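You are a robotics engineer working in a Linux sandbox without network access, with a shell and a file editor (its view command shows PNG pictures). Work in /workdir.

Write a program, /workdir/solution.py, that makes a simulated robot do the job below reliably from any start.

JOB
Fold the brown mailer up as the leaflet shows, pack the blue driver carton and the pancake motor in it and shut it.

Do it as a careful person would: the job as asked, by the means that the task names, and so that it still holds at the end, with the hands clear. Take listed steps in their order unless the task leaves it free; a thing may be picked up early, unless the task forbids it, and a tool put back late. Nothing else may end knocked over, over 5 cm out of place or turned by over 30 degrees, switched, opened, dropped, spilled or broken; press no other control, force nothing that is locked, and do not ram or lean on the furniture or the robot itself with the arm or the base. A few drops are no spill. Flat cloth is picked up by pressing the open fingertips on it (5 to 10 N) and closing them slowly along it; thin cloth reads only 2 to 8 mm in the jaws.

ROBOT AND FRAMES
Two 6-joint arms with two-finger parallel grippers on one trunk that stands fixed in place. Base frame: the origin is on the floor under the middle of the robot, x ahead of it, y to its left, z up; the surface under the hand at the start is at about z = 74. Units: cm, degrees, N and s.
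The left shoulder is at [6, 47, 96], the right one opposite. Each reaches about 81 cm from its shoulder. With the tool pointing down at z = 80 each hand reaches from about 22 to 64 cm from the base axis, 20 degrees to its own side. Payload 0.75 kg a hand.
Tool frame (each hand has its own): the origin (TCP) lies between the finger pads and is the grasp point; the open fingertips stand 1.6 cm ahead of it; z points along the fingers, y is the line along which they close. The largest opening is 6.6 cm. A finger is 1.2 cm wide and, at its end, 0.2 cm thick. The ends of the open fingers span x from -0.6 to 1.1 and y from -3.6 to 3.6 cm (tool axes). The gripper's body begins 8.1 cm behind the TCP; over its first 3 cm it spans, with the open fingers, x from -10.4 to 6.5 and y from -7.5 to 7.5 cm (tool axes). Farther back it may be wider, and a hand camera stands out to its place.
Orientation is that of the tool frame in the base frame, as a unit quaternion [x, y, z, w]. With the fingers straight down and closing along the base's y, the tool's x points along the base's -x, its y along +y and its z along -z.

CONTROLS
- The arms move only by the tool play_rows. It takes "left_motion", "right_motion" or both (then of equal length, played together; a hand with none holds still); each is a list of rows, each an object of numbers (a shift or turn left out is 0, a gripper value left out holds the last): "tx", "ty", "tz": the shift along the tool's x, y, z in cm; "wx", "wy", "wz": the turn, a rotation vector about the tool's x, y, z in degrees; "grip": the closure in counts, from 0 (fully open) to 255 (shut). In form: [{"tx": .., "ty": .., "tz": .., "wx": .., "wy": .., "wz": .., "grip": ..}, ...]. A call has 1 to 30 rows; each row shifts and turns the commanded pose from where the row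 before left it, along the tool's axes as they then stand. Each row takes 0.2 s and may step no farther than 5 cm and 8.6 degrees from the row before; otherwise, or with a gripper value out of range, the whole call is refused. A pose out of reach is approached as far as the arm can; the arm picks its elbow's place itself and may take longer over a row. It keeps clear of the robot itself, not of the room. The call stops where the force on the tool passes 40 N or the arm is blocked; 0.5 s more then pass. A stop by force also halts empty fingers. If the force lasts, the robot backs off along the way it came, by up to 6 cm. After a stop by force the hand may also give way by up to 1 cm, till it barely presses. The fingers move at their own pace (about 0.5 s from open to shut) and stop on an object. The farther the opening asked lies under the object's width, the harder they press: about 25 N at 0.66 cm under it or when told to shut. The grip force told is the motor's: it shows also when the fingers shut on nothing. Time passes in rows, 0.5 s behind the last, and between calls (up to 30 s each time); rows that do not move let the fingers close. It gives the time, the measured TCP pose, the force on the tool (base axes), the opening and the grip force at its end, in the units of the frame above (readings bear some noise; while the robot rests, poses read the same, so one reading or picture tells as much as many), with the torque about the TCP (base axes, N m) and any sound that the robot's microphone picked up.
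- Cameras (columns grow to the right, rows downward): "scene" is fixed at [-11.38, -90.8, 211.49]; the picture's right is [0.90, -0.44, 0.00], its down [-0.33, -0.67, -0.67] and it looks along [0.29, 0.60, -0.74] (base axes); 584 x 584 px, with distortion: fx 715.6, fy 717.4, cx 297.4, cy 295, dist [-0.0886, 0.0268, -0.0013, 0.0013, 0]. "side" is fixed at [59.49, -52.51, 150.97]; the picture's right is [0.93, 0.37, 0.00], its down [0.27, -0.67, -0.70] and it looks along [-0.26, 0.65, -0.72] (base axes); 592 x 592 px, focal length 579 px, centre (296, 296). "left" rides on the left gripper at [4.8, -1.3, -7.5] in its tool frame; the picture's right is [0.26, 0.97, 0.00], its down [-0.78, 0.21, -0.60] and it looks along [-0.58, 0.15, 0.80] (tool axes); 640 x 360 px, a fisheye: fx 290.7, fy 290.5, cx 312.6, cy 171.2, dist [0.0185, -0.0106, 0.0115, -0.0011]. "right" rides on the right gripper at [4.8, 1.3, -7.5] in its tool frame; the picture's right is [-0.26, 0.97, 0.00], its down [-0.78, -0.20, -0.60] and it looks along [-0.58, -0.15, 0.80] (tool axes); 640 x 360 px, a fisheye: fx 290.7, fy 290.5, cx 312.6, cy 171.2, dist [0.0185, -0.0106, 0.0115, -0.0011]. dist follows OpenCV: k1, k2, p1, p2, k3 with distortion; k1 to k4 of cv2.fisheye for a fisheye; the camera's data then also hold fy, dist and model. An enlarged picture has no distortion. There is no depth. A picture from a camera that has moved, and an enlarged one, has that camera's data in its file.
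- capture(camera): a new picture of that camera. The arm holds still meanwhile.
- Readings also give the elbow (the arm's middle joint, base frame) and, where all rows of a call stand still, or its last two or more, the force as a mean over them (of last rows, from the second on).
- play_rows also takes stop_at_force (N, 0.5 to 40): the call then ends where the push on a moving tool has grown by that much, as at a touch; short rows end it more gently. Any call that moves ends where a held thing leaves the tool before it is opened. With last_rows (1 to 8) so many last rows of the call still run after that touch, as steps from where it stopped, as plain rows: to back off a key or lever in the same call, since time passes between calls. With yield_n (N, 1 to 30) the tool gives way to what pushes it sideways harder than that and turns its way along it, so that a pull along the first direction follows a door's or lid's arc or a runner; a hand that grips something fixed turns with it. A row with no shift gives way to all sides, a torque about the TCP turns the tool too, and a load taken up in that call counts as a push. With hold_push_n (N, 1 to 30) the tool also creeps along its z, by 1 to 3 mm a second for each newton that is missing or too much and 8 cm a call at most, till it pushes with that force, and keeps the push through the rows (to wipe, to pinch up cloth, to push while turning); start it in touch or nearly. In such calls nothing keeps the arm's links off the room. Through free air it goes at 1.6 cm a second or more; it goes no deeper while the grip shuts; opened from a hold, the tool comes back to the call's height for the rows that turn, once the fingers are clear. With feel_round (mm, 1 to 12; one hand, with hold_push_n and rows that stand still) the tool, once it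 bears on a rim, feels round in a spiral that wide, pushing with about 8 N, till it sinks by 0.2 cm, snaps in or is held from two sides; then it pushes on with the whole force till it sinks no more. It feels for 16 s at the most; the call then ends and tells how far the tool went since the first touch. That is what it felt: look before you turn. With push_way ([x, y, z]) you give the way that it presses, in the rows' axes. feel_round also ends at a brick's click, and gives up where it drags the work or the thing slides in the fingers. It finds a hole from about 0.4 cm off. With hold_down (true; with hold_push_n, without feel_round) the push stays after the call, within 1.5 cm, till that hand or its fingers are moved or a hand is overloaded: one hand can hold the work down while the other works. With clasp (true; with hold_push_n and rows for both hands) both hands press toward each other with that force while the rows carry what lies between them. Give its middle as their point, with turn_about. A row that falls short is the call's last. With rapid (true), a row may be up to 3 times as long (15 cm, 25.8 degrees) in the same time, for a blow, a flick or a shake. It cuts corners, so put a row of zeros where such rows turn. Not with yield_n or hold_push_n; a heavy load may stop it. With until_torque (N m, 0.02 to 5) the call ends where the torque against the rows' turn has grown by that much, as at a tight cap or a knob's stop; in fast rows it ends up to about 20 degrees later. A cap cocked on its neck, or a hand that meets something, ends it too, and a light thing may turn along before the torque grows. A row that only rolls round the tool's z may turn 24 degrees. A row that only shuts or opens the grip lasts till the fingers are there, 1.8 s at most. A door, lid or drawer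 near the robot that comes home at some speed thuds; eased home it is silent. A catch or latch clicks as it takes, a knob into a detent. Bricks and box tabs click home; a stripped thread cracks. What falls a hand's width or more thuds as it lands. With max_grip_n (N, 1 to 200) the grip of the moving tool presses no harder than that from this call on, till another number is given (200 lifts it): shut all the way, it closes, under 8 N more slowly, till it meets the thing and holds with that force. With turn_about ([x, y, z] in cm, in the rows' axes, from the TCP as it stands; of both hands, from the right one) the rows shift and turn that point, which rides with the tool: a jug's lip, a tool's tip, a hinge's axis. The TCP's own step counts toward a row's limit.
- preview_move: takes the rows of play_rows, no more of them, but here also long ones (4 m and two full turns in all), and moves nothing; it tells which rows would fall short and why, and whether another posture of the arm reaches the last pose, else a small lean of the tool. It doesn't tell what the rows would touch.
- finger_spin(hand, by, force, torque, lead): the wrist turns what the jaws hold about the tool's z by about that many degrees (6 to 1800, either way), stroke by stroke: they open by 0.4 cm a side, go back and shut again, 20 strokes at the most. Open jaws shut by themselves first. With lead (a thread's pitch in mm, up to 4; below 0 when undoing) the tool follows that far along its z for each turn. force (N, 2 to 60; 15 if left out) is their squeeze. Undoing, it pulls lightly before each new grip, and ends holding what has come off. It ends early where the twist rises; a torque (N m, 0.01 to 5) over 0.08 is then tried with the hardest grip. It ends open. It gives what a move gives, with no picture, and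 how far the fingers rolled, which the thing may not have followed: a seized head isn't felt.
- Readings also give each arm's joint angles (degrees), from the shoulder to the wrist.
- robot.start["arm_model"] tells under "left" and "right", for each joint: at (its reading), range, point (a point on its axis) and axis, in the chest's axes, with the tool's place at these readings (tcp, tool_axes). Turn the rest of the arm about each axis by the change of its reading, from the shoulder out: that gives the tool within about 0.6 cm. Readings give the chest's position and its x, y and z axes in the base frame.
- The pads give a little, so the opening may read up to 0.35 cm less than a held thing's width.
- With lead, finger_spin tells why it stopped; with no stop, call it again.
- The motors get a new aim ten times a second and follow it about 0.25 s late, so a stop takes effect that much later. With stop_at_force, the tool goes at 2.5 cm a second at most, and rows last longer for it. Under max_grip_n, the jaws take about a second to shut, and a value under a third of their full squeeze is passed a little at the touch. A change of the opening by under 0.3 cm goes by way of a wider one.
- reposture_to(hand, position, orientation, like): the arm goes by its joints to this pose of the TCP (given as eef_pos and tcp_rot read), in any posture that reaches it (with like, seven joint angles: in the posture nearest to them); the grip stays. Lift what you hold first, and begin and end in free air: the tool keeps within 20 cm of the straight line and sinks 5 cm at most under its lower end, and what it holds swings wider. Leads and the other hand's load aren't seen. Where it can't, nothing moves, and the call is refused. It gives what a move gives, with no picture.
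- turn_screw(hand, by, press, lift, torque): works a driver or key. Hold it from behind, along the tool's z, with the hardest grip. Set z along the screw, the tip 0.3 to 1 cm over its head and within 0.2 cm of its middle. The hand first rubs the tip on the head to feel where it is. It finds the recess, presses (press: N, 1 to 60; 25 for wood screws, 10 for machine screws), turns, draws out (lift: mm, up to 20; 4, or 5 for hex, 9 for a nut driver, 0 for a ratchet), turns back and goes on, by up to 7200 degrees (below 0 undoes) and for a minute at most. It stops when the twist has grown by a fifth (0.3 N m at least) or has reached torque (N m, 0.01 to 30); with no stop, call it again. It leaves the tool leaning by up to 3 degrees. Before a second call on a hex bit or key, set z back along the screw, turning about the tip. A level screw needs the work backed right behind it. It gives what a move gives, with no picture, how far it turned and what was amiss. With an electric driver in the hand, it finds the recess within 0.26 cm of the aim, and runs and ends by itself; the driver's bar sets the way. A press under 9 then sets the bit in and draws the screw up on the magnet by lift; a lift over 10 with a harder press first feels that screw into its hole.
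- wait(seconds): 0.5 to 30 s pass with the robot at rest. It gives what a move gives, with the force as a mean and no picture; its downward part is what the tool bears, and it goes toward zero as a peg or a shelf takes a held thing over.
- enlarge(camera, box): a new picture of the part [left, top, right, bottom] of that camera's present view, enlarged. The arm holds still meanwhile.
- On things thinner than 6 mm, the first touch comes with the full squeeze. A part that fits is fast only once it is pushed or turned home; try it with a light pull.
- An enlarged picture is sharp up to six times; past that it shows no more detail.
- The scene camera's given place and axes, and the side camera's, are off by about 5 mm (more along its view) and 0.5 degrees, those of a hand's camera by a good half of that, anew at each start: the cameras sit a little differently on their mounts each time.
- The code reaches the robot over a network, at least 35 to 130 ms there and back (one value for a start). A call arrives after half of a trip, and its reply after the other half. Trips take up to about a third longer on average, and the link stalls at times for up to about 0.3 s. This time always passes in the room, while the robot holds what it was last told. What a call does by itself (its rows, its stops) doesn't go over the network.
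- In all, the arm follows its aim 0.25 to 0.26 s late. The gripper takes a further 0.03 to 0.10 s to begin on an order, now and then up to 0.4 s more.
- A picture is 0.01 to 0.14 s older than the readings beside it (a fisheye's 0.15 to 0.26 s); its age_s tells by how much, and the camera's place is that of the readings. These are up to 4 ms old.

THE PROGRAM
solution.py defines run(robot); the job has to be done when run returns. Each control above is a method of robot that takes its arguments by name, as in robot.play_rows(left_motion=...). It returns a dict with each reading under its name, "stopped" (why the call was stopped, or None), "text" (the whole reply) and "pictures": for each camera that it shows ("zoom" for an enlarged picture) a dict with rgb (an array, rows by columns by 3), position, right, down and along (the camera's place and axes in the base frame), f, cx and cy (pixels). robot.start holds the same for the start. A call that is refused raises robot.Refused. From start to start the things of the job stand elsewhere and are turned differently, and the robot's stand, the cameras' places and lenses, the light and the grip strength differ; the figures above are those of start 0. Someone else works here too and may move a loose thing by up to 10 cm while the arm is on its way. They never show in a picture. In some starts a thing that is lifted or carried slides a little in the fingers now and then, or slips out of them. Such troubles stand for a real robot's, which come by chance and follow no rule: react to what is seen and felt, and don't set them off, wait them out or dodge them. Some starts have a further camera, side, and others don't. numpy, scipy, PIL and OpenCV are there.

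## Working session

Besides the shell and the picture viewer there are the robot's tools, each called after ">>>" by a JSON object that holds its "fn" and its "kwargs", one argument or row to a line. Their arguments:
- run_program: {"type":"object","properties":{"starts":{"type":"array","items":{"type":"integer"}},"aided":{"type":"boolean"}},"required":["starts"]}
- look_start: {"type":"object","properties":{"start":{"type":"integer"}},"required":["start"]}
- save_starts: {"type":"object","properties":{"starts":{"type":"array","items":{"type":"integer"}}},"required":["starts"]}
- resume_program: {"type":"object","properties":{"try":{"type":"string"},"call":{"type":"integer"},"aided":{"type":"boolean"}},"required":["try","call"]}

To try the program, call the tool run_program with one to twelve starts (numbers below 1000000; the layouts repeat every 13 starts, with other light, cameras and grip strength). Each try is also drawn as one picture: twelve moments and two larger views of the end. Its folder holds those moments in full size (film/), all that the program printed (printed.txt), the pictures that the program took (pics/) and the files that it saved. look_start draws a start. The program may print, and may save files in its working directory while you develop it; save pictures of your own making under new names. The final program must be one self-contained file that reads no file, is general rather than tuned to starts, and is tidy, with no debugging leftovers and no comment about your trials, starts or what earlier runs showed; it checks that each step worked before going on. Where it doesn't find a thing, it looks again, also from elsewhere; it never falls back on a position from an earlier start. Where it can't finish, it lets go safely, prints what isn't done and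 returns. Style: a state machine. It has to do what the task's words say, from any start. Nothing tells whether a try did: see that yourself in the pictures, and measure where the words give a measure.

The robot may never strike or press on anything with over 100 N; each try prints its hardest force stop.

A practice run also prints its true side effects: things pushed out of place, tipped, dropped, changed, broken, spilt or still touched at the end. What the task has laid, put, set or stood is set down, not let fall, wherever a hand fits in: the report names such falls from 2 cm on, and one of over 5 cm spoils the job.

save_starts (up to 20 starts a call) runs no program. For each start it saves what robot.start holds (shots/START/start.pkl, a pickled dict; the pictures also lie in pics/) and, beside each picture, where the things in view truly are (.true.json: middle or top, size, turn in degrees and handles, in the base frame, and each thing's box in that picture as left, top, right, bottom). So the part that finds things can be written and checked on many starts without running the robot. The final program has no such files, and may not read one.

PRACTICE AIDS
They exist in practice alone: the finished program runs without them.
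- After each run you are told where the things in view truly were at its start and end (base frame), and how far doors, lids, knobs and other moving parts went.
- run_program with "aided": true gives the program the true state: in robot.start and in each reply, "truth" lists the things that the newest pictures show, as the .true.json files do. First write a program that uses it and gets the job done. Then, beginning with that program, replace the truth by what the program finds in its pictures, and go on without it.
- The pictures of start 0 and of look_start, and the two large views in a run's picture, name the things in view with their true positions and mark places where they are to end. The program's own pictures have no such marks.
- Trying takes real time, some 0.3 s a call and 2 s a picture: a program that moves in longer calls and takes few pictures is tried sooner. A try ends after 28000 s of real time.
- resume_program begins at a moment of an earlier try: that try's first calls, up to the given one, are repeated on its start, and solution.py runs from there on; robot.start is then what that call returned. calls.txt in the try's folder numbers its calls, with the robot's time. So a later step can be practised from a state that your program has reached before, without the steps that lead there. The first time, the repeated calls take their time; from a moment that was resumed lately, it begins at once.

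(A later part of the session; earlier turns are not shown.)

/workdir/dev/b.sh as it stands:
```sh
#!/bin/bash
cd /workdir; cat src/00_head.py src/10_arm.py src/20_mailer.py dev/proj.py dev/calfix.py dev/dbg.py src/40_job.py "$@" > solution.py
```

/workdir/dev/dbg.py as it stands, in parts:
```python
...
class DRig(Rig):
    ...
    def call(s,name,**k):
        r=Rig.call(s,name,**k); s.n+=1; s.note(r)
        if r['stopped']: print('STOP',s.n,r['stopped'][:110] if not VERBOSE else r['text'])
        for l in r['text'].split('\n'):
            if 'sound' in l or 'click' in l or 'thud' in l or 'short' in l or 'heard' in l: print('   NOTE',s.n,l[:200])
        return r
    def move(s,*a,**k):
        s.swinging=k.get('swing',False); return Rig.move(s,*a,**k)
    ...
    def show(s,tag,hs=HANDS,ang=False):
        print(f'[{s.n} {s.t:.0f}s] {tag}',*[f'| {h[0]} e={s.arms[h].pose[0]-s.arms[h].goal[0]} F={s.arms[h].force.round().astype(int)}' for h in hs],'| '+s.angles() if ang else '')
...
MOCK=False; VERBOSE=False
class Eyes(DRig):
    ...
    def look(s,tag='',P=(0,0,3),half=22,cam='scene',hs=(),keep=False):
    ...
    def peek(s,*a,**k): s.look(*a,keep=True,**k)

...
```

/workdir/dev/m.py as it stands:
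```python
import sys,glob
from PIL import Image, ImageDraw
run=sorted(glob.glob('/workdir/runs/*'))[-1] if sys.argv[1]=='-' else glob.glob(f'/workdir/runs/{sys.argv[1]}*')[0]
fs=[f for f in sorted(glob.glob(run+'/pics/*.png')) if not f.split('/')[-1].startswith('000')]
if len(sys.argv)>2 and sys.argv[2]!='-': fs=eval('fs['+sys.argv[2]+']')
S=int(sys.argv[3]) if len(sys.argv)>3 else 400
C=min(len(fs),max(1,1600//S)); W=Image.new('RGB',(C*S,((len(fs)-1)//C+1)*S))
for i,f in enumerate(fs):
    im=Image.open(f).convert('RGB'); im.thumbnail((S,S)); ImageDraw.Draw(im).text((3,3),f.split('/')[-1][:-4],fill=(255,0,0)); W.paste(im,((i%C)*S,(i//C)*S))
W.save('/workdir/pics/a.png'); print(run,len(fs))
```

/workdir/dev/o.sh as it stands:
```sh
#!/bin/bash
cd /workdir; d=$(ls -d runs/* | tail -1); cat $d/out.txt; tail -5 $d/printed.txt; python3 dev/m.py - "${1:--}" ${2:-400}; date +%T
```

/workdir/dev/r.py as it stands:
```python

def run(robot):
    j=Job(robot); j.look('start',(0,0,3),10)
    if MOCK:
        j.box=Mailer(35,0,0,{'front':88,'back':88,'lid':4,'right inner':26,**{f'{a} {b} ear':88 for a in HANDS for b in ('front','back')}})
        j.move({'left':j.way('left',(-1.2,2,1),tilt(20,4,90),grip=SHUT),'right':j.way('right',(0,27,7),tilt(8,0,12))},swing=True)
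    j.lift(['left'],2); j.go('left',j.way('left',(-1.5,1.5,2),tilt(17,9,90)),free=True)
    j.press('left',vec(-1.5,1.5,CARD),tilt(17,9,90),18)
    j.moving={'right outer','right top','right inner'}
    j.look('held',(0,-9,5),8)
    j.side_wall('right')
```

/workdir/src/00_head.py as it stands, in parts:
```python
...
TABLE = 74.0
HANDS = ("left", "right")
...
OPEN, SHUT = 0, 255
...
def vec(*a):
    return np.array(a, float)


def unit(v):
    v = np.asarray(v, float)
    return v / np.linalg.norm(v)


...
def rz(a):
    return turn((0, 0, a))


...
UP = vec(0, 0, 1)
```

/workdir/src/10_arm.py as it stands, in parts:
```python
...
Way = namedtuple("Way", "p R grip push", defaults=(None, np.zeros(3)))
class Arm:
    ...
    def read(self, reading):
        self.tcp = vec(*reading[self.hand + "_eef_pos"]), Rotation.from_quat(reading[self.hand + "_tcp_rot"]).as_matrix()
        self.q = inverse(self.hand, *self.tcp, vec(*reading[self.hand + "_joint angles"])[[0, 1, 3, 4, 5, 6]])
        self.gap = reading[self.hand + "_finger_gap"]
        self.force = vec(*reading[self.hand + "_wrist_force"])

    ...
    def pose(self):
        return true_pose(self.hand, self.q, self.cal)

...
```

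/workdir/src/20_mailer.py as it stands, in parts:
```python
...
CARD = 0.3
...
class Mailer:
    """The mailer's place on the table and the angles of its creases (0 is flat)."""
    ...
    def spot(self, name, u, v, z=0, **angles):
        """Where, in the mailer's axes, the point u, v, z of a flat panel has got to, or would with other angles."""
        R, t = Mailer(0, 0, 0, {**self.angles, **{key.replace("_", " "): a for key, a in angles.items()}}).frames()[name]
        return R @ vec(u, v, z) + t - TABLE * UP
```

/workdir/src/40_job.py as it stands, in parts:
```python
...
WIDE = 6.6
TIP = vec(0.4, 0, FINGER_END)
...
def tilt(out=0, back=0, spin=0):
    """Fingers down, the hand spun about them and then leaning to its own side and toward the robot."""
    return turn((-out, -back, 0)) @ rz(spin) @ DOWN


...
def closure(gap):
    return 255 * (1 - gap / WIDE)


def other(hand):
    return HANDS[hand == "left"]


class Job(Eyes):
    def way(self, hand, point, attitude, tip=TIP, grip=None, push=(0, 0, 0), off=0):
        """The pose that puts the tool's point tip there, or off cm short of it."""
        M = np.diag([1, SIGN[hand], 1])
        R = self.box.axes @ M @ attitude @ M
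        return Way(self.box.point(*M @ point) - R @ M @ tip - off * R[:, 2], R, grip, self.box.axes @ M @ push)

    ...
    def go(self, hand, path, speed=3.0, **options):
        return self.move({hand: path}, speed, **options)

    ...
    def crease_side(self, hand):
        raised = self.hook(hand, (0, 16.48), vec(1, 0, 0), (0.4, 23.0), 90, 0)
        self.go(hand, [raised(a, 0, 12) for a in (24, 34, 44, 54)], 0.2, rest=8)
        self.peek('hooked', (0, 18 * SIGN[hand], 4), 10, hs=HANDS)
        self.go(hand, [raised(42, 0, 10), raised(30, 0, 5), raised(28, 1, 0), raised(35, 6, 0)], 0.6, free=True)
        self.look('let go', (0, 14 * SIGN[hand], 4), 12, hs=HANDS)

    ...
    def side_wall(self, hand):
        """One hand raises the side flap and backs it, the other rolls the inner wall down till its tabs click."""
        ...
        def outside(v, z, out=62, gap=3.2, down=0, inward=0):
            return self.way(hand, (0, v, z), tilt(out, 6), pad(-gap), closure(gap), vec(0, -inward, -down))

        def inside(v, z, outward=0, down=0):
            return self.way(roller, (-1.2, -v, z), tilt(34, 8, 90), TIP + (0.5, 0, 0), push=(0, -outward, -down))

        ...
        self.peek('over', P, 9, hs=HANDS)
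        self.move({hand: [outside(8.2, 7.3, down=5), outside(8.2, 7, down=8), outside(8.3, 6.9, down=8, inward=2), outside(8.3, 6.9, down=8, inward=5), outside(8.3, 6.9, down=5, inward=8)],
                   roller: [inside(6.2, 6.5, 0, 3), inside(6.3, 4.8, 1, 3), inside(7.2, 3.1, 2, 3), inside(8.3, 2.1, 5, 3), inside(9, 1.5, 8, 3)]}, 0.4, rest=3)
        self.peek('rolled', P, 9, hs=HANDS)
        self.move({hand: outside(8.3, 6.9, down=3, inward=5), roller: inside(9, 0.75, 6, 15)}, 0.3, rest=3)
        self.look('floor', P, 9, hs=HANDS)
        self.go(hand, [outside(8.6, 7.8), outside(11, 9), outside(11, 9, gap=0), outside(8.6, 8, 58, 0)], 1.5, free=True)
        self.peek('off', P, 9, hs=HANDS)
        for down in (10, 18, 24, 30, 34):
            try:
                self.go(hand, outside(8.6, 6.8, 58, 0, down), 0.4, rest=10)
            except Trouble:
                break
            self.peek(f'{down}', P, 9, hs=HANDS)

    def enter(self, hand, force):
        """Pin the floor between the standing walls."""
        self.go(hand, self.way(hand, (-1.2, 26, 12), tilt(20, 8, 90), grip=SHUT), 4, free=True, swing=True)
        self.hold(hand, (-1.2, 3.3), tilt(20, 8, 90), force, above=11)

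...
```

```bash
cd /workdir && sed -i 's/return self.way(roller, (-1.2, -v, z), tilt(34, 8, 90)/return self.way(roller, (-0.9, -v, z), tilt(29, 9, 90)/; s/return self.way(hand, (0, v, z), tilt(out, 6), pad(-gap)/return self.way(hand, (0.6, v, z), tilt(out, 6), pad(-gap)/' src/40_job.py && dev/b.sh dev/r.py; python3 dev/mock.py | grep -v '^\[' | tail -9
```

```text
10 side_wall:725 [ 61  49  76  14  26 140] [ 34  35 122 116  50 -72] l rail-lid 0.3; l rail-tuck 0.4; hands 0.4; l rail-front 0.6
11 side_wall:728 [ 61  50  76  14  25 140] [ 34  35 122 116  50 -72] l rail-front 0.0; l rail-lid 0.6; hands 0.5
12 side_wall:730 [ 36  29 122 110  43 -63] hands 0.9
13 side_wall:734 [ 36  31 121 112  43 -65] hands 0.8
14 side_wall:734 [ 36  31 121 112  43 -65] hands 0.8
15 side_wall:734 [ 36  31 121 112  43 -65] hands 0.8
16 side_wall:734 [ 36  31 121 112  43 -65] hands 0.8
17 side_wall:734 [ 36  31 121 112  43 -65] hands 0.8
time 52 calls 17
```

>>> {"fn": "resume_program", "kwargs": {
  "try": "075_start7",
  "call": 176,
  "aided": true
}}

```text
start 7: the program ran to its end; ended at 411 s after 28 calls; force stops 0; side effects: spares box is still touched; spares box right inner is still touched; spares box right roll is still touched; picture: runs/078_start7/film.png
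truly, at the start (base frame, cm): brown mailer middle [30.1, 9.2, 74.1], turned -80.0 degrees; blue driver carton middle [46.9, 43.0, 74.9], turned -20.0 degrees; brown mailer inside top [30.5, 9.3, 74.3], turned -80.0 degrees; pancake motor middle [35.3, -25.2, 74.9], turned -84.0 degrees; brown mailer left lid wing middle [45.8, 23.3, 74.1], turned to 0.0 degrees (shut 90.0, open 0.0); brown mailer right outer wall middle [32.4, -3.6, 74.1], turned to -0.0 degrees (shut 90.0, open 0.0); brown mailer right front ear middle [23.5, -4.3, 74.1], turned to -0.0 degrees (shut 90.0, open 0.0); brown mailer right wall top middle [33.0, -7.0, 74.1], turned to 0.0 degrees (shut 90.0, open 0.0); brown mailer left back ear middle [36.7, 22.7, 74.1], turned to 0.0 degrees (shut 90.0, open 0.0); brown mailer right inner wall middle [33.7, -10.4, 74.1], turned to 0.0 degrees (shut 90.0, open 0.0); brown mailer front wall middle [21.2, 7.6, 74.1], turned to 0.0 degrees (shut 90.0, open 0.0); brown mailer right back ear middle [41.0, -1.1, 74.1], turned to 0.0 degrees (shut 90.0, open 0.0); brown mailer left inner wall middle [26.5, 28.8, 74.1], turned to 0.0 degrees (shut 90.0, open 0.0); brown mailer left wall top middle [27.2, 25.4, 74.1], turned to 0.0 degrees (shut 90.0, open 0.0); brown mailer back wall middle [39.0, 10.8, 74.1], turned to -0.0 degrees (shut 90.0, open 0.0); brown mailer left outer wall middle [27.8, 22.0, 74.1], turned to -0.0 degrees (shut 90.0, open 0.0)
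truly, at the end (base frame, cm): brown mailer middle [34.5, 0.8, 74.1], turned -88.0 degrees; blue driver carton middle [46.9, 43.0, 74.9], turned -20.0 degrees; brown mailer inside top [34.9, 0.8, 74.3], turned -88.0 degrees; pancake motor middle [35.1, -43.0, 74.9], turned -84.0 degrees; brown mailer right wall top middle [34.9, -8.7, 80.4], turned to 94.9 degrees (shut 90.0, open 0.0); brown mailer right inner wall middle [34.8, -8.4, 77.3], turned to 85.5 degrees (shut 90.0, open 0.0); brown mailer right outer wall middle [34.9, -9.0, 77.3], turned to 89.6 degrees (shut 90.0, open 0.0); brown mailer right front ear middle [31.6, -8.8, 77.1], turned to 89.5 degrees (shut 90.0, open 0.0); brown mailer right back ear middle [38.4, -8.6, 77.4], turned to 89.5 degrees (shut 90.0, open 0.0); brown mailer right lid wing middle [41.3, -10.0, 86.2], turned to 1.3 degrees (shut 90.0, open 0.0); brown mailer front wall middle [28.7, 0.6, 77.3], turned to 90.5 degrees (shut 90.0, open 0.0); brown mailer back wall middle [40.7, 1.0, 77.3], turned to 85.6 degrees (shut 90.0, open 0.0); brown mailer lid middle [40.9, 1.1, 86.2], turned to 4.2 degrees (shut 90.0, open 0.0); brown mailer left front ear middle [30.9, 10.4, 77.1], turned to 86.2 degrees (shut 90.0, open 0.0); brown mailer tuck flap middle [40.9, 1.1, 94.7], turned to 0.5 degrees (shut 90.0, open 0.0); brown mailer left back ear middle [37.7, 10.6, 77.4], turned to 86.3 degrees (shut 90.0, open 0.0)
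truly, parts that move: brown mailer left lid wing turns from 90 (shut) to 0 (open) degrees: 0 at the start, 0 to 1 on the way, 1 at the end; brown mailer right outer wall turns from 90 (shut) to 0 (open) degrees: -0 at the start, -0 to 90.5 on the way, 89.6 at the end; brown mailer right front ear turns from 90 (shut) to 0 (open) degrees: -0 at the start, -0 to 100.7 on the way, 89.5 at the end; brown mailer right wall top turns from 90 (shut) to 0 (open) degrees: 0 at the start, 0 to 94.9 on the way, 94.9 at the end; brown mailer left back ear turns from 90 (shut) to 0 (open) degrees: 0 at the start, 0 to 86.6 on the way, 86.3 at the end; brown mailer right inner wall turns from 90 (shut) to 0 (open) degrees: 0 at the start, 0 to 124.9 on the way, 85.5 at the end; brown mailer front wall turns from 90 (shut) to 0 (open) degrees: 0 at the start, 0 to 90.7 on the way, 90.5 at the end; brown mailer right back ear turns from 90 (shut) to 0 (open) degrees: 0 at the start, 0 to 90 on the way, 89.5 at the end
```

```bash
cd /workdir && dev/o.sh 2: 400 | sed -E 's/Lbe=[^R]*//'
```

```text
[1 364s] start | box [35.4, 0.6, 74.1] 1.0 t0 B=88.0 F=90.7 Rfe=100.3 Ri=26.2 Rt=1.1
[5 370s] pressed [-1.4   1.13  0.46] | l e=[ 0.1  -0.35  0.15] F=[ 0  0 21] 
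[6 370s] held | box [34.9, 1.2, 74.1] 1.0 t0 B=85.9 F=90.5 Rbe=88.0 Rfe=100.2 Ri=25.9
[10 380s] up | l e=[ 0.12 -0.35  0.14] F=[ 1  1 20] | r e=[ 0.36 -0.21  0.31] F=[ 1  1 12] | box [34.9, 1.2, 74.1] 1.0 t0 B=85.6 F=90.3 Rbe=89.6 Rfe=100.5 Ri=58.8 Ro=89.9 Rt=13.1
[12 384s] over | l e=[ 0.03  0.03 -0.04] F=[-5  8  2] | r e=[ 0.17 -0.19  0.06] F=[0 0 8] | box [34.7, 1.8, 74.1] 2.0 t0 B=85.3 F=90.3 Rbe=88.8 Rfe=100.1 Ri=74.3 Ro=85.3 Rt=13.4
[14 391s] rolled | l e=[-0.08  0.15 -0.27] F=[-3 14  4] | r e=[-0.13 -0.29 -0.6 ] F=[ 1 -8  4] | box [34.6, 1.0, 74.5] 2.0 t2 B=85.5 F=90.5 Rbe=90.0 Rfe=90.1 Ri=124.8 Ro=90.5 Rt=49.7
[16 393s] floor | l e=[-0.12 -0.28  0.06] F=[ 0  6 18] | r e=[-0.15 -0.27 -0.58] F=[ 0 -3 -1] | box [34.5, 0.9, 74.1] 3.0 t0 B=85.6 F=90.6 Rbe=90.0 Rfe=90.0 Ri=120.9 Ro=90.4 Rt=57.9
[18 396s] off | l e=[-0.25 -0.44  0.08] F=[-1  4 17] | r e=[ 0.04  0.01 -0.07] F=[-5 -4  4] | box [34.5, 0.9, 74.1] 2.0 t0 B=85.6 F=90.6 Rbe=90.0 Rfe=90.0 Ri=120.3 Ro=90.4 Rt=59.1
   NOTE 19 heard: click, click
[20 399s] 10 | l e=[-0.26 -0.45  0.07] F=[ 0  5 18] | r e=[-0.11 -0.02 -0.12] F=[-5 -4 13] | box [34.5, 0.9, 74.1] 2.0 t0 B=85.6 F=90.6 Rbe=90.0 Rfe=90.0 Ri=100.8 Ro=90.4 Rt=79.5
[22 402s] 18 | l e=[-0.26 -0.46  0.07] F=[ 0  5 17] | r e=[-0.1  -0.01 -0.15] F=[-1 -2 20] | box [34.5, 0.8, 74.1] 2.0 t0 B=85.6 F=90.6 Rbe=90.0 Rfe=90.0 Ri=99.4 Ro=90.4 Rt=81.0
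[24 405s] 24 | l e=[-0.27 -0.47  0.06] F=[ 0  4 16] | r e=[-0.12 -0.04 -0.31] F=[-2 -1 24] | box [34.5, 0.8, 74.1] 2.0 t0 B=85.6 F=90.6 Rbe=89.5 Rfe=89.5 Ri=85.8 Ro=89.7 Rt=94.6
[26 408s] 30 | l e=[-0.27 -0.48  0.06] F=[ 0  4 16] | r e=[-0.11 -0.04 -0.33] F=[-1 -1 30] | box [34.5, 0.8, 74.1] 2.0 t0 B=85.6 F=90.6 Rbe=89.5 Rfe=89.5 Ri=85.6 Ro=89.7 Rt=94.8
[28 411s] 34 | l e=[-0.27 -0.49  0.06] F=[ 0  4 16] | r e=[-0.11 -0.05 -0.34] F=[-2  0 34] | box [34.5, 0.8, 74.1] 2.0 t0 B=85.6 F=90.5 Rbe=89.5 Rfe=89.5 Ri=85.5 Ro=89.6 Rt=94.9
/workdir/runs/078_start7 11
00:58:02
```

View /workdir/pics/a.png

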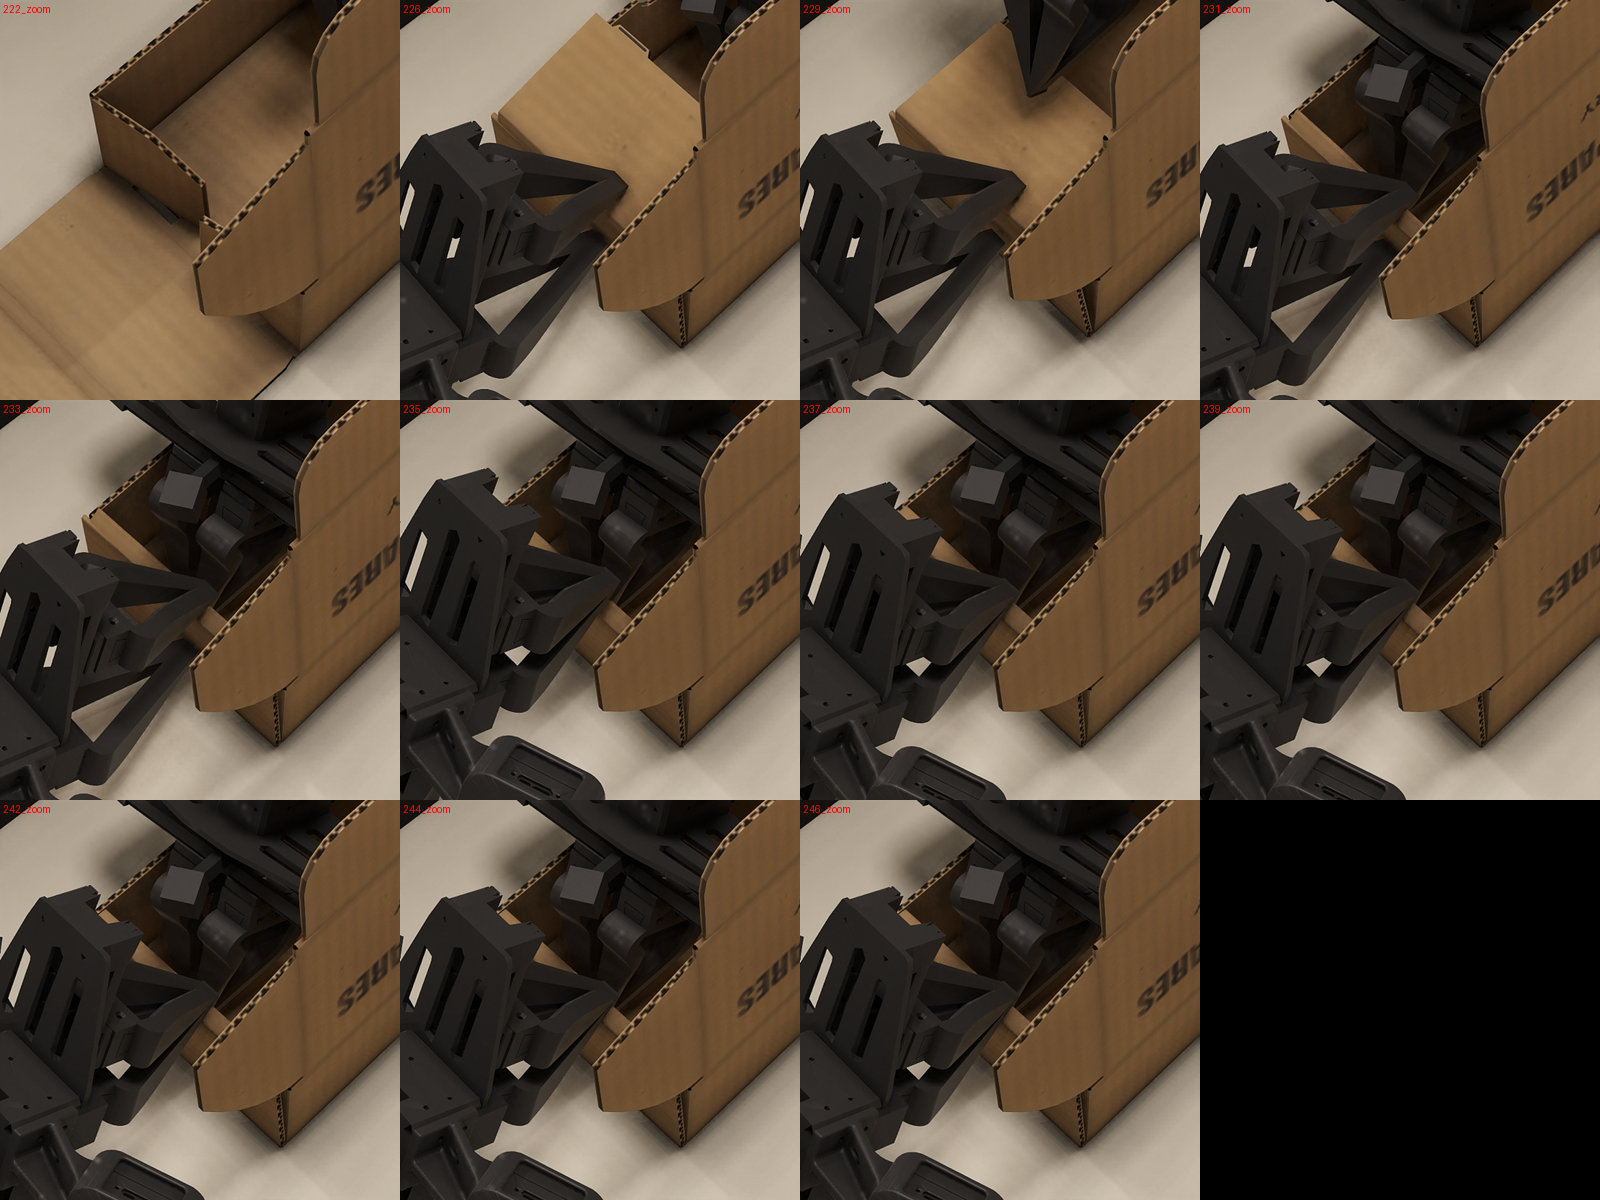

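```bash
cd /workdir && python3 - <<'E'
s=open('src/40_job.py').read()
a=s.index("        for down in (10, 18, 24, 30, 34):"); b=s.index("    def enter(")
s=s[:a]+'''        self.go(hand, [outside(8.6, 6.8, 58, 0, down) for down in (10, 26)], 0.4, rest=10)
        self.peek('pressed', P, 9, hs=HANDS)
        self.side_off(hand)

    def side_off(self, hand):
        roller = other(hand)
        self.go(hand, [self.way(hand, (0.6, v, z), tilt(58, 6)) for v, z in ((8.6, 7.2), (10, 9), (22, 11))], 2, free=True)
        self.go(roller, [self.way(roller, (-0.9, -v, z), tilt(29, 9, 90)) for v, z in ((8.4, 1), (7, 2), (3, 11))], 2, free=True)
        self.look('side', (0, 0, 4), 14)

'''+s[b:]
open('src/40_job.py','w').write(s)
E
cat > dev/r.py <<'E'

def run(robot):
    j=Job(robot); j.look('start',(0,0,3),10)
    if MOCK:
        j.box=Mailer(35,0,0,{'front':88,'back':88,'lid':4,'right inner':90,'right top':90,'right outer':90,**{f'{a} {b} ear':88 for a in HANDS for b in ('front','back')}})
        j.move({'left':j.way('left',(-1.2,-8,1),tilt(29,9,90),grip=SHUT),'right':j.way('right',(0,9,7),tilt(58,6))},swing=True)
    j.side_off('right')
    j.go('left',j.way('left',(-1.2,26,12),tilt(20,8,90)),free=True)
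    j.enter('right',15)
    j.look('held',(0,9,5),14)
    j.moving={'left outer','left top','left inner'}
    j.crease_side('left')
    j.side_wall('left')
E
dev/b.sh dev/r.py; python3 dev/mock.py | grep -v '^\['
```

```text
1  [ 61  49  78  15  24 139] [ 36  30 123 112  44 -66] l tips-left wing 0.3; r tips-right wing 1.0; l tips-lid 1.3; l fingers-lid 0.6; l fingers-tuck 1.2; l fingers-left wing 0.0; l rail-tuck 0.0; l rail-lid 0.0; l rail-left wing 1.4; l wrist-tuck 1.0; r fingers-right wing 1.3; l d405-left wing 0.4; l d405-left front ear 1.0; r tips-right outer 0.7; l tips-floor 0.4; l tips-right front ear 1.0; l tips-right outer 1.2; l tips-right inner 0.6; l fingers-front 1.0; l fingers-right inner 1.4; l rail-front 0.4; l d405-front 0.7; r tips-right front ear 0.9; r tips-right back ear 0.9; r tips-right inner 1.4; hands 0.2
2 side_off:738 [ 13  17 134  90  53 -62] hands 0.2
3 side_off:739 [ 58  31  89  15  31 137] l rail-front 0.4; l rail-lid 0.3; l rail-tuck 0.3
4  [ 28   0 132  25  34  99] l rail-tuck 0.3
6 enter:745/hold:539 [ 55  25  96   8  38 140] r rail-tuck 0.4
7 hold:540/press:504 [ 55  37  99  12  24 135] r rail-lid 0.5; r rail-tuck 0.5; r rail-right wing 0.6; r fingers-right top 0.4; r fingers-right inner 0.3
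8 hold:540/press:505 [ 55  38  99  12  23 135] r fingers-right top 0.4; r fingers-right inner 0.2; r rail-front 0.7
9 crease_side:688/hook:558 [ 38  23 113  10  40  43] l rail-left wing 1.4
14 crease_side:689 [ 42  24 107   9  44  48] l fingers-left wing 0.7
17 side_wall:720 [ 18  33 131 101  46 -77] l rail-table 0.9
18 side_wall:721 [ 34  34 122 115  49 -71] l rail-table 1.0
19 side_wall:723 [ 59  36  83  13  32 140] r fingers-right top 0.4; r fingers-right inner 0.2; r rail-lid 0.3; r rail-right wing 0.7; r rail-tuck 0.3
20 side_wall:725 [ 34  35 122 116  50 -72] [ 61  49  76  14  26 140] r rail-lid 0.3; r rail-tuck 0.4; hands 0.4; r rail-front 0.6
21 side_wall:728 [ 34  35 122 116  50 -72] [ 61  50  76  14  25 140] r rail-front 0.0; r rail-lid 0.6; hands 0.5
22 side_wall:730 [ 36  29 122 110  43 -63] hands 0.9
23 side_wall:732 [ 36  31 121 112  43 -65] hands 0.8
24 side_wall:734/side_off:738 [ 13  17 134  90  53 -62] hands 0.8
25 side_wall:734/side_off:739 [ 58  31  89  15  31 137] r rail-front 0.4; r rail-lid 0.3; r rail-tuck 0.3
time 85 calls 25
```

>>> {"fn": "resume_program", "kwargs": {
  "try": "078_start7",
  "call": 200,
  "aided": true
}}

```text
start 7: the program ran to its end; ended at 486 s after 36 calls; force stops 0; side effects: none; picture: runs/079_start7/film.png
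truly, at the start (base frame, cm): brown mailer middle [30.1, 9.2, 74.1], turned -80.0 degrees; blue driver carton middle [46.9, 43.0, 74.9], turned -20.0 degrees; brown mailer inside top [30.5, 9.3, 74.3], turned -80.0 degrees; pancake motor middle [35.3, -25.2, 74.9], turned -84.0 degrees; brown mailer left lid wing middle [45.8, 23.3, 74.1], turned to 0.0 degrees (shut 90.0, open 0.0); brown mailer right outer wall middle [32.4, -3.6, 74.1], turned to -0.0 degrees (shut 90.0, open 0.0); brown mailer right front ear middle [23.5, -4.3, 74.1], turned to -0.0 degrees (shut 90.0, open 0.0); brown mailer right wall top middle [33.0, -7.0, 74.1], turned to 0.0 degrees (shut 90.0, open 0.0); brown mailer left back ear middle [36.7, 22.7, 74.1], turned to 0.0 degrees (shut 90.0, open 0.0); brown mailer right inner wall middle [33.7, -10.4, 74.1], turned to 0.0 degrees (shut 90.0, open 0.0); brown mailer front wall middle [21.2, 7.6, 74.1], turned to 0.0 degrees (shut 90.0, open 0.0); brown mailer right back ear middle [41.0, -1.1, 74.1], turned to 0.0 degrees (shut 90.0, open 0.0); brown mailer left inner wall middle [26.5, 28.8, 74.1], turned to 0.0 degrees (shut 90.0, open 0.0); brown mailer left wall top middle [27.2, 25.4, 74.1], turned to 0.0 degrees (shut 90.0, open 0.0); brown mailer back wall middle [39.0, 10.8, 74.1], turned to -0.0 degrees (shut 90.0, open 0.0); brown mailer left outer wall middle [27.8, 22.0, 74.1], turned to -0.0 degrees (shut 90.0, open 0.0)
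truly, at the end (base frame, cm): brown mailer middle [33.6, 2.7, 74.1], turned -92.0 degrees; blue driver carton middle [46.9, 43.0, 74.9], turned -20.0 degrees; brown mailer inside top [34.0, 2.7, 74.3], turned -92.0 degrees; pancake motor middle [35.1, -43.0, 74.9], turned -84.0 degrees; brown mailer lid middle [40.0, 2.5, 86.2], turned to 3.6 degrees (shut 90.0, open 0.0); brown mailer left wall top middle [33.9, 12.2, 80.4], turned to 93.3 degrees (shut 90.0, open 0.0); brown mailer front wall middle [27.7, 2.9, 77.3], turned to 90.4 degrees (shut 90.0, open 0.0); brown mailer left inner wall middle [33.9, 11.8, 77.3], turned to 86.0 degrees (shut 90.0, open 0.0); brown mailer back wall middle [39.7, 2.5, 77.3], turned to 85.6 degrees (shut 90.0, open 0.0); brown mailer tuck flap middle [40.2, 2.5, 94.7], turned to 0.4 degrees (shut 90.0, open 0.0); brown mailer left lid wing middle [40.4, 13.5, 86.2], turned to 0.9 degrees (shut 90.0, open 0.0); brown mailer left outer wall middle [34.0, 12.6, 77.3], turned to 89.6 degrees (shut 90.0, open 0.0); brown mailer left front ear middle [30.7, 12.3, 77.1], turned to 89.5 degrees (shut 90.0, open 0.0); brown mailer left back ear middle [37.4, 12.1, 77.4], turned to 89.5 degrees (shut 90.0, open 0.0); brown mailer right wall top middle [33.2, -6.8, 80.4], turned to 93.2 degrees (shut 90.0, open 0.0); brown mailer right inner wall middle [33.2, -6.4, 77.3], turned to 86.1 degrees (shut 90.0, open 0.0)
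truly, parts that move: brown mailer left lid wing turns from 90 (shut) to 0 (open) degrees: 0 at the start, 0 to 1 on the way, 0.9 at the end; brown mailer right outer wall turns from 90 (shut) to 0 (open) degrees: -0 at the start, -0 to 90.5 on the way, 89.6 at the end; brown mailer right front ear turns from 90 (shut) to 0 (open) degrees: -0 at the start, -0 to 100.7 on the way, 89.5 at the end; brown mailer right wall top turns from 90 (shut) to 0 (open) degrees: 0 at the start, 0 to 94.4 on the way, 93.2 at the end; brown mailer left back ear turns from 90 (shut) to 0 (open) degrees: 0 at the start, 0 to 90 on the way, 89.5 at the end; brown mailer right inner wall turns from 90 (shut) to 0 (open) degrees: 0 at the start, 0 to 125 on the way, 86.1 at the end; brown mailer front wall turns from 90 (shut) to 0 (open) degrees: 0 at the start, 0 to 90.7 on the way, 90.4 at the end; brown mailer right back ear turns from 90 (shut) to 0 (open) degrees: 0 at the start, 0 to 90 on the way, 89.5 at the end
```

```bash
cd /workdir && dev/o.sh 1: 400
```

```text
[1 405s] start | box [34.5, 0.9, 74.1] 3.0 t0 B=85.6 F=90.5 Lbe=86.4 Lfe=86.2 lid=4.3 Rbe=89.6 Rfe=89.6 Ri=86.0 Ro=89.9 Rt=94.4
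[4 411s] side | box [33.7, 2.3, 74.1] -1.0 t0 B=85.4 F=90.5 Lbe=86.3 Lfe=86.2 lid=3.6 Rbe=89.5 Rfe=89.5 Ri=86.0 Ro=89.6 Rt=93.4
[9 425s] pressed [-1.21  3.33  0.46] | r e=[-0.01 -0.03  0.16] F=[-4 -4 20] 
[10 425s] held | box [33.8, 2.5, 74.1] -1.0 t0 B=85.4 F=90.5 Lbe=86.3 Lfe=86.1 lid=3.6 Rbe=89.5 Rfe=89.5 Ri=86.0 Ro=89.6 Rt=93.4
[13 432s] pressed [ 0.26 23.93  0.06] | l e=[-0.11  0.13  0.05] F=[-5  4 11] 
[14 436s] at edge [ 0.25 22.9   0.06] | l e=[-0.16 -0.11 -0.01] F=[-2  8  4] | r e=[ 0.   -0.04  0.16] F=[-3 -5 23] 
[15 439s] started [ 0.34 22.71  1.89] | l e=[-0.07  0.02 -0.15] F=[-1  8 -6] | r e=[ 0.03 -0.05  0.16] F=[-3 -6 23] 
[17 446s] hooked | l e=[-0.08 -0.42  0.22] F=[0 6 3] | r e=[ 0.02 -0.05  0.16] F=[-3 -5 22] | box [33.9, 2.4, 74.1] -1.0 t0 B=85.4 F=90.5 Lbe=86.2 Lfe=86.1 Li=51.0 Lt=10.2 Rbe=89.5 Rfe=89.5 Ri=86.0 Ro=89.6 Rt=93.3
[19 450s] let go | l e=[-0.    0.01 -0.09] F=[ 6 -4 -4] | r e=[ 0.02 -0.04  0.16] F=[-2 -4 22] | box [33.9, 2.4, 74.1] -1.0 t0 B=85.4 F=90.5 Lfe=86.1 Li=24.2 Lt=1.1 lid=3.6 Rbe=89.5 Rfe=89.5 Ri=86.0 Ro=89.6 Rt=93.3
[23 461s] up | l e=[0.32 0.22 0.3 ] F=[-1  1 10] | r e=[ 0.05 -0.05  0.16] F=[-2 -4 22] | box [33.9, 2.4, 74.1] -1.0 t0 F=90.4 Lbe=89.7 Lfe=89.7 Li=57.5 Lo=90.1 Lt=13.8 Rbe=89.5 Rfe=89.5 Ri=86.1 Ro=89.6 Rt=93.3
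[25 465s] over | l e=[0.27 0.28 0.09] F=[0 1 8] | r e=[ 0.01 -0.06 -0.17] F=[-4 -9  1] | box [33.9, 2.4, 74.1] -1.0 t0 B=85.4 F=90.4 Lbe=89.4 Lfe=89.5 Li=69.0 Lo=89.2 Lt=14.2 lid=3.6 Ri=86.1 Rt=93.3
[27 472s] rolled | l e=[-0.08  0.28 -0.49] F=[0 8 5] | r e=[-0.09 -0.27 -0.44] F=[ -5 -15   4] | box [33.7, 2.7, 74.1] -2.0 t0 B=85.5 F=90.4 Lbe=90.0 Lfe=90.1 Li=126.0 Lo=90.5 Lt=46.0 lid=3.6 Rfe=89.5 Ri=86.1 Ro=89.6
[29 474s] floor | l e=[-0.08  0.29 -0.51] F=[1 5 0] | r e=[-0.11  0.22  0.05] F=[ -3 -11  18] | box [33.6, 2.7, 74.1] -2.0 t0 B=85.6 F=90.4 Lbe=90.0 Lfe=90.1 Li=122.0 Lo=90.4 Lt=55.4 lid=3.6 Rfe=89.5 Ri=86.1 Ro=89.6
[31 476s] off | l e=[ 0.08  0.11 -0.04] F=[-4  3  4] | r e=[-0.13  0.3   0.05] F=[-1 -8 16] | box [33.6, 2.7, 74.1] -2.0 t0 B=85.6 F=90.4 Lbe=90.0 Lfe=90.1 Li=121.4 Lo=90.5 Lt=56.6 lid=3.6 Rfe=89.5 Ri=86.1
   NOTE 32 heard: click, click
[33 480s] pressed | l e=[-0.19  0.05 -0.27] F=[-3  0 26] | r e=[-0.43  0.47  0.02] F=[-1 -7 17] | box [33.6, 2.7, 74.1] -2.0 t0 B=85.6 F=90.4 Lbe=89.6 Lfe=89.6 Li=86.0 Lo=90.0 Lt=94.4 lid=3.6 Rfe=89.5 Ri=86.1 Ro=89.6
[36 486s] side | box [33.6, 2.7, 74.1] -2.0 t0 B=85.6 F=90.4 Lbe=89.5 Lfe=89.5 Li=86.0 Lo=89.6 Lt=93.3 lid=3.6 Ri=86.1 Rt=93.2
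/workdir/runs/079_start7 12
01:06:50
```

View /workdir/pics/a.png

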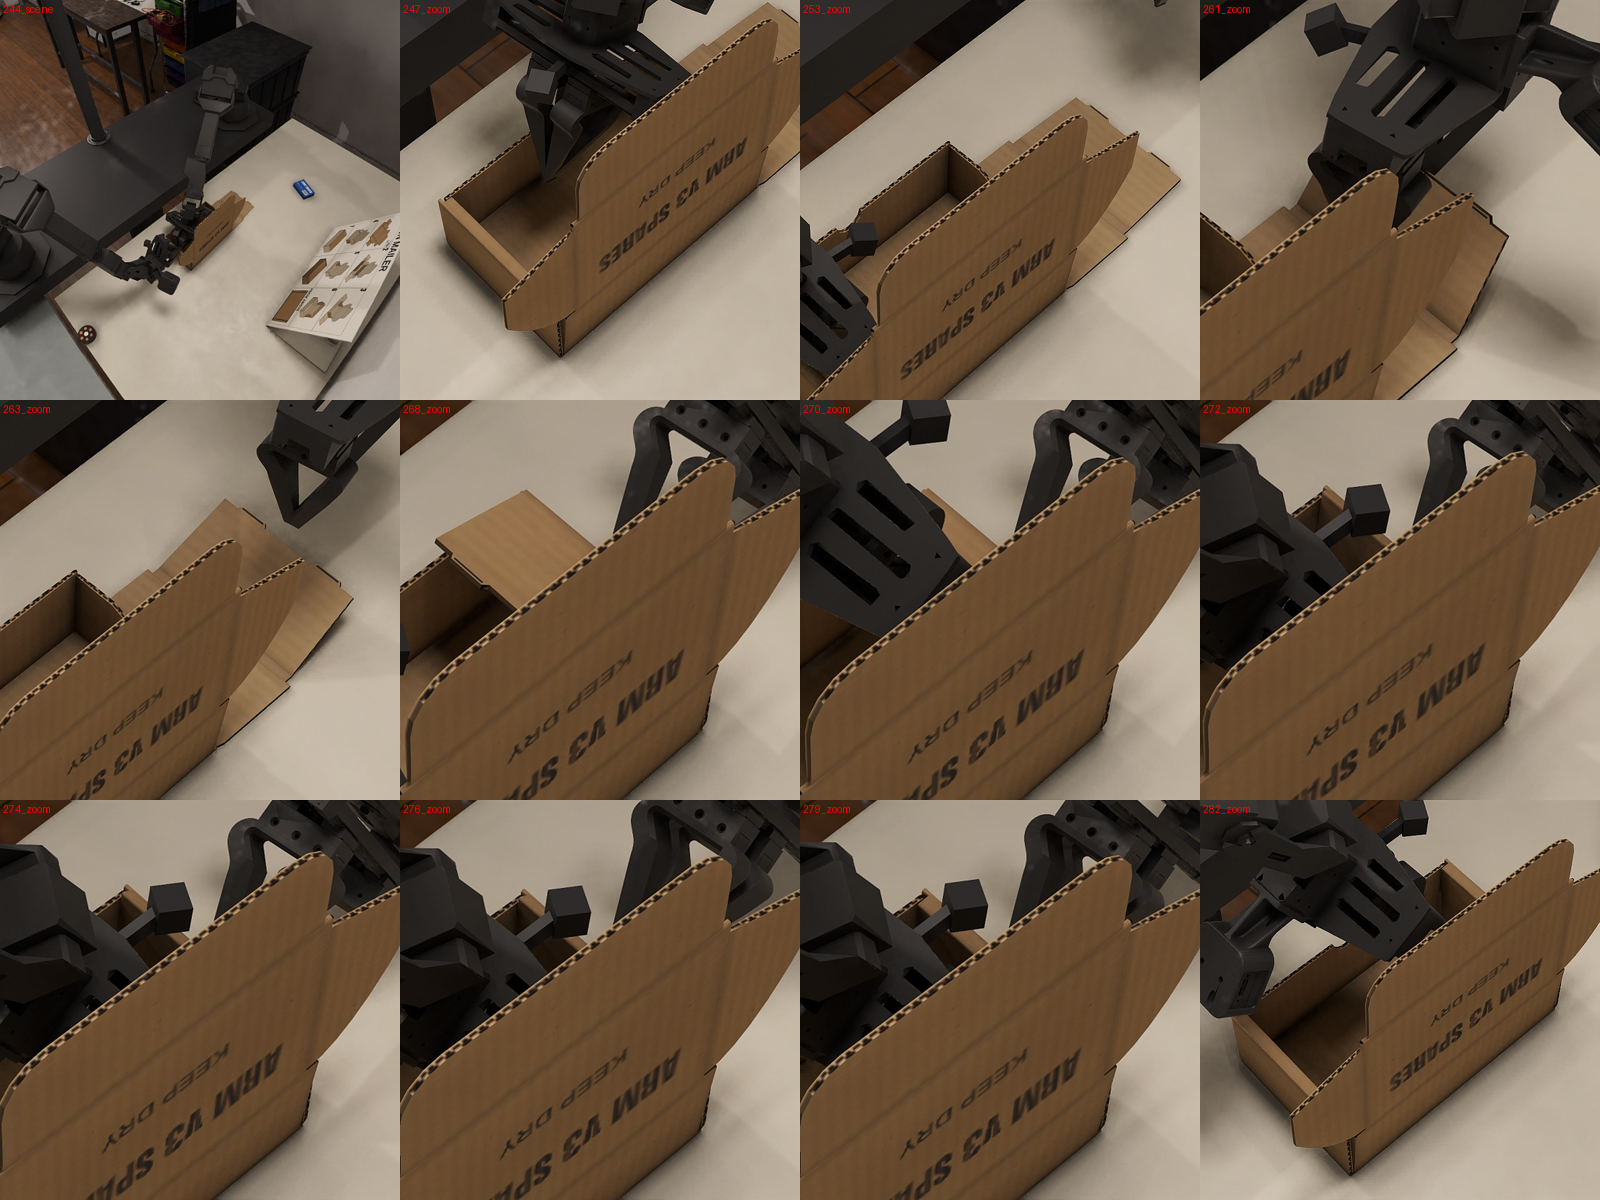

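```bash
cd /workdir && python3 - <<'E'
s=open('src/40_job.py').read()
s=s.rstrip('\n')+'''

    def pack(self, hand, at, yaw, width):
        """Pick a thing up across its width and set it down in this hand's half of the mailer."""
        attitude, wide = tilt(0, 8, 180), closure(width + 0.7)
        R = rz(yaw + 180) @ attitude
        def over(z, grip=None):
            return Way(vec(*at, TABLE + z) - R @ TIP, R, grip)
        self.go(hand, over(12, OPEN), 4, free=True, swing=True)
        self.go(hand, over(0.35), 2, free=True)
        self.go(hand, over(0.35, SHUT), rest=4, max_grip_n=20)
        self.go(hand, over(11), 2, free=True)
        self.show(f'gap {self.arms[hand].gap}')
        self.go(hand, self.way(hand, (-0.5, 26, 11), attitude), 3, free=True, swing=True)
        self.go(hand, self.way(hand, (-0.5, 3.2, 9.5), attitude), 3, free=True)
        self.go(hand, self.way(hand, (-0.3, 3.2, CARD + 0.4), attitude), 1.5, free=True)
        self.peek('down', (0, 0, 4), 12, hs=HANDS)
        self.go(hand, self.way(hand, (-0.3, 3.2, CARD + 0.4), attitude, grip=wide), rest=3)
        self.go(hand, [self.way(hand, (-0.5, v, z), attitude) for v, z in ((3.2, 3), (3.2, 9.5), (26, 11))], 3, free=True, max_grip_n=200)
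        self.look('packed', (0, 0, 4), 12)

    def on_lid(self, v, ahead, r=8.0):
        """The point r up the lid and ahead of its inner face's middle plane."""
        return self.box.spot("lid", 12.23 + r, v, ahead)

    def straddle(self, hand, first, second, lean, push=(0, 0, 0)):
        """The pose in which the pads' ends are at these two points, the fingers as near to the given lean as may be."""
        y = unit(second - first)
        z = lean[:, 2] - y * (lean[:, 2] @ y)
        z = unit(z)
        y *= np.sign(y @ lean[:, 1])
        return self.way(hand, (first + second) / 2, np.column_stack([np.cross(y, z), y, z]), grip=closure(min(WIDE, np.linalg.norm(second - first))), push=push)

    def wings(self):
        """Both hands at once: one finger backs the lid from the front while the other brings the wing round."""
        def turning(hand, angle, up=0):
            first = self.on_lid(7.0, 0.7) + up * UP
            second = self.box.spot("left wing", 20.23, 12.9, -0.6, left_wing=angle) + up * UP
            heading = np.degrees(np.arctan2(first[0] - second[0], second[1] - first[1]))
            return self.straddle(hand, first, second, tilt(np.interp(angle, (0, 90), (0, 18)), np.interp(angle, (0, 90), (20, 8)), heading))
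        def both(pose, *steps):
            return {hand: [pose(hand, *step) for step in steps] for hand in HANDS}
        self.move({hand: self.way(hand, (-1, 24, 22), tilt(0, 20, -15), grip=OPEN) for hand in HANDS}, 4, free=True, swing=True)
        self.move(both(turning, (-18, 11), (-18,)), 2, free=True)
        self.peek('astride', (5, 0, 13), 16, hs=HANDS)
        for part in ((0, 20, 40), (60, 80), (95, 108)):
            self.move(both(turning, *[(a,) for a in part]), 0.6, rest=2)
            self.peek(f'{part}', (5, 0, 13), 16, hs=HANDS)
        self.call("wait", seconds=3)
        self.move(both(turning, (90,), (70,), (50,), (35,), (35, 11)), 1.5, free=True)
        self.look('wings', (5, 0, 13), 16, hs=HANDS)
'''
open('src/40_job.py','w').write(s)
E
cat > dev/r.py <<'E'

def run(robot):
    j=Job(robot); j.look('start',(0,0,3),10)
    if MOCK:
        j.box=Mailer(33.6,2.7,-2,{'front':90,'back':86,'lid':4,**{f'{a} {b}':90 for a in HANDS for b in ('front ear','back ear','outer','top','inner')}})
        j.move({'right':j.way('right',(-1.2,-3,11),tilt(29,9,90),grip=SHUT),'left':j.way('left',(0,22,11),tilt(58,6))},swing=True)
    j.go('right',j.way('right',(-1.2,26,12),tilt(20,8,90)),free=True)
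    j.pack('right',(35.1,-43),0,4.8)
    j.pack('left',(46.9,43),-20,4.6)
    j.moving={'left wing','right wing'}
    j.wings()
E
dev/b.sh dev/r.py; python3 dev/mock.py -v | grep -v '^\[' | tail -n +2; grep -A12 'driver carton' shots/7/pics/*scene.true.json | tr -d ' \n' | head -c 600
```

```text
2  [ 36  -1 134  21  31 111] 
3 pack:767 [  7   5 122   1  61   6] 
4 pack:768 [  7  23 126   2  39   6] 
5 pack:769 [  7  23 126   2  39   6] 
6 pack:770 [  7   7 122   1  59   6] 
7 pack:772 [  46    7  122   -8   46 -126] 
8 pack:773 [  63   40   69   -8   67 -112] 
9 pack:774 [  63   49   72   -9   56 -110] 
10 pack:776 [  63   49   72   -9   56 -110] r fingers-right top 0.6; r fingers-right inner 0.5
11 pack:777 [  46    7  122   -8   46 -126] 
12 pack:767 [  7  24  93  -2  71 -13] 
13 pack:768 [  7  37  97  -2  54 -12] 
14 pack:769 [  7  37  97  -2  54 -12] 
15 pack:770 [  7  25  94  -2  69 -12] 
16 pack:772 [  36    3  127   -7   44 -141] 
17 pack:773 [  60   31   86   -8   59 -118] 
18 pack:774 [  60   41   88   -9   47 -116] 
19 pack:776 [  60   41   88   -9   47 -116] l fingers-left inner 0.6
20 pack:777 [  36    3  127   -7   44 -141] 
21 wings:801 [ 45 -10 120 -16  56  35] [ 54  -4 113 -19  61  49] 
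22 wings:802 [48 21 95 -9 48 25] [ 53  27  85 -11  53  35] l fingers-tuck 0.0; r fingers-tuck 0.0
23 wings:805 [ 51  25  87 -12  64  70] [ 56  32  74 -12  71  77] l fingers-tuck 0.0; r fingers-tuck 0.0; l rail-tuck 0.0; r rail-tuck 0.0
24 wings:805 [45 28 80  6 71 89] [50 35 69  6 75 98] l fingers-tuck 0.0; l rail-tuck 0.0; r fingers-tuck 0.0; r rail-tuck 0.0
25 wings:805 [ 43  25  87  16  62 108] [ 48  30  78  14  63 118] l fingers-tuck 0.0; l rail-tuck 0.0; r fingers-tuck 0.0; r rail-tuck 0.0; l eye-tuck 0.1; r eye-tuck 0.1; l fingers-lid 0.7; r fingers-lid 0.7
27 wings:808 [ 51  19  74 -12  80  63] [ 56  28  60 -13  87  70] l fingers-tuck 0.0; l rail-tuck 0.0; l eye-tuck 0.1; r fingers-tuck 0.0; r rail-tuck 0.0; r eye-tuck 0.1
time 87 calls 27
{"time_s":0.0,"things":[{"name":"brownmailer","centre":[30.1,9.2,74.1],"size":[19.6,11.8,0.3],"yaw":-80.0,"tilt":0,"foot_top_z":[74.0,74.3],"box":[259,278,346,359]},{"name":"bluedrivercarton","centre":[46.9,43.0,74.9],"size":[7.2,4.6,1.8],"yaw":-20.0,"tilt":0,"foot_top_z":[74.0,75.8],"box":[427,262,459,291]},{"name":"brownmailerinside","top":[30.5,9.3,74.3],"size":[15.2,9.1],"yaw":-80.0},{"name":"pancakemotor","centre":[35.3,-25.2,74.9],"size":[4.8,4.8,1.8],"yaw":-84.0,"tilt":0,"foot_top_z":[74.0,75.8],"box":[188,415,213,441]},{"name":"brownmailerleftlidwing","centre":[45.8,23.3,74.1],"handles
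```

```bash
cd /workdir && python3 - <<'E'
s=open('src/40_job.py').read()
a=s.index("    def straddle("); b=s.index("        def both(pose")
s=s[:a]+'''    def straddle(self, hand, first, second, attitude, push=(0, 0, 0)):
        """The pose with one pad's end at the first point and the other plumb with the second, leaning like attitude."""
        z, span = attitude[:, 2], second - first
        span[2] = -span[:2] @ z[:2] / z[2]
        y = unit(span) * np.sign(span @ attitude[:, 1])
        gap = min(WIDE, np.linalg.norm(span))
        return self.way(hand, first + unit(span) * gap / 2, np.column_stack([np.cross(y, z), y, z]), grip=closure(gap), push=push)

    def wings(self):
        """Both hands at once: one finger backs the lid from the front while the other brings the wing round."""
        def turning(hand, angle, up=0):
            v, ahead, out, back = (np.interp(angle, (0, 60, 108), ends) for ends in ((7.0, 6.4, 5.2), (0.7, 0.7, 0.6), (10, 12, 10), (20, 27, 30)))
            first = self.on_lid(v, ahead + max(0, -angle / 25))
            second = self.box.spot("left wing", 20.23, 12.7, -0.6, left_wing=angle)
            pose = self.straddle(hand, first, second, tilt(out, back, 20))
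            return pose._replace(p=pose.p + up * UP)
'''+s[b:]
open('src/40_job.py','w').write(s)
E
dev/b.sh dev/r.py; python3 dev/mock.py -v | grep -v '^\[' | tail -n 6
```

```text
22 wings:803 [ 49  18 100 -11  42  22] [ 54  24  90 -15  47  33] 
23 wings:806 [ 51  16 107 -20  34  81] [ 57  22  97 -23  40  92] l fingers-tuck 0.0; r fingers-tuck 0.0
24 wings:806 [ 55  16 108 -30  32 117] [ 60  24  97 -31  40 124] l fingers-tuck 0.0; r fingers-tuck 0.0
25 wings:806 [ 57  18 106 -34  34 133] [ 62  26  94 -34  42 139] l fingers-tuck 0.0; r fingers-tuck 0.0
27 wings:809 [ 51   8  95 -13  53  69] [ 57  15  85 -17  59  79] l fingers-tuck 0.0; r fingers-tuck 0.0
time 85 calls 27
```

```bash
cd /workdir && sed -i 's/(0.7, 0.7, 0.6), (10, 12, 10), (20, 27, 30)/(0.7, 0.8, 0.7), (10, 10, 10), (25, 33, 33)/' src/40_job.py && dev/b.sh dev/r.py; python3 dev/mock.py -v | grep -v '^\[' | tail -n 6
```

```text
22 wings:803 [ 50  17 103 -19  38  29] [ 56  23  93 -22  44  39] 
23 wings:806 [ 54  15 110 -34  32  95] [ 60  22  99 -34  40 103] l fingers-tuck 0.4; r fingers-tuck 0.4
24 wings:806 [ 57  17 110 -42  32 129] [ 63  24  98 -40  40 134] l fingers-tuck 0.4; r fingers-tuck 0.4
25 wings:806 [ 59  18 108 -41  33 140] [ 63  26  95 -40  42 144] l fingers-tuck 0.3; r fingers-tuck 0.3
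27 wings:809 [ 54   7  98 -22  50  76] [ 59  15  87 -25  56  85] l fingers-tuck 0.3; r fingers-tuck 0.3
time 85 calls 27
```

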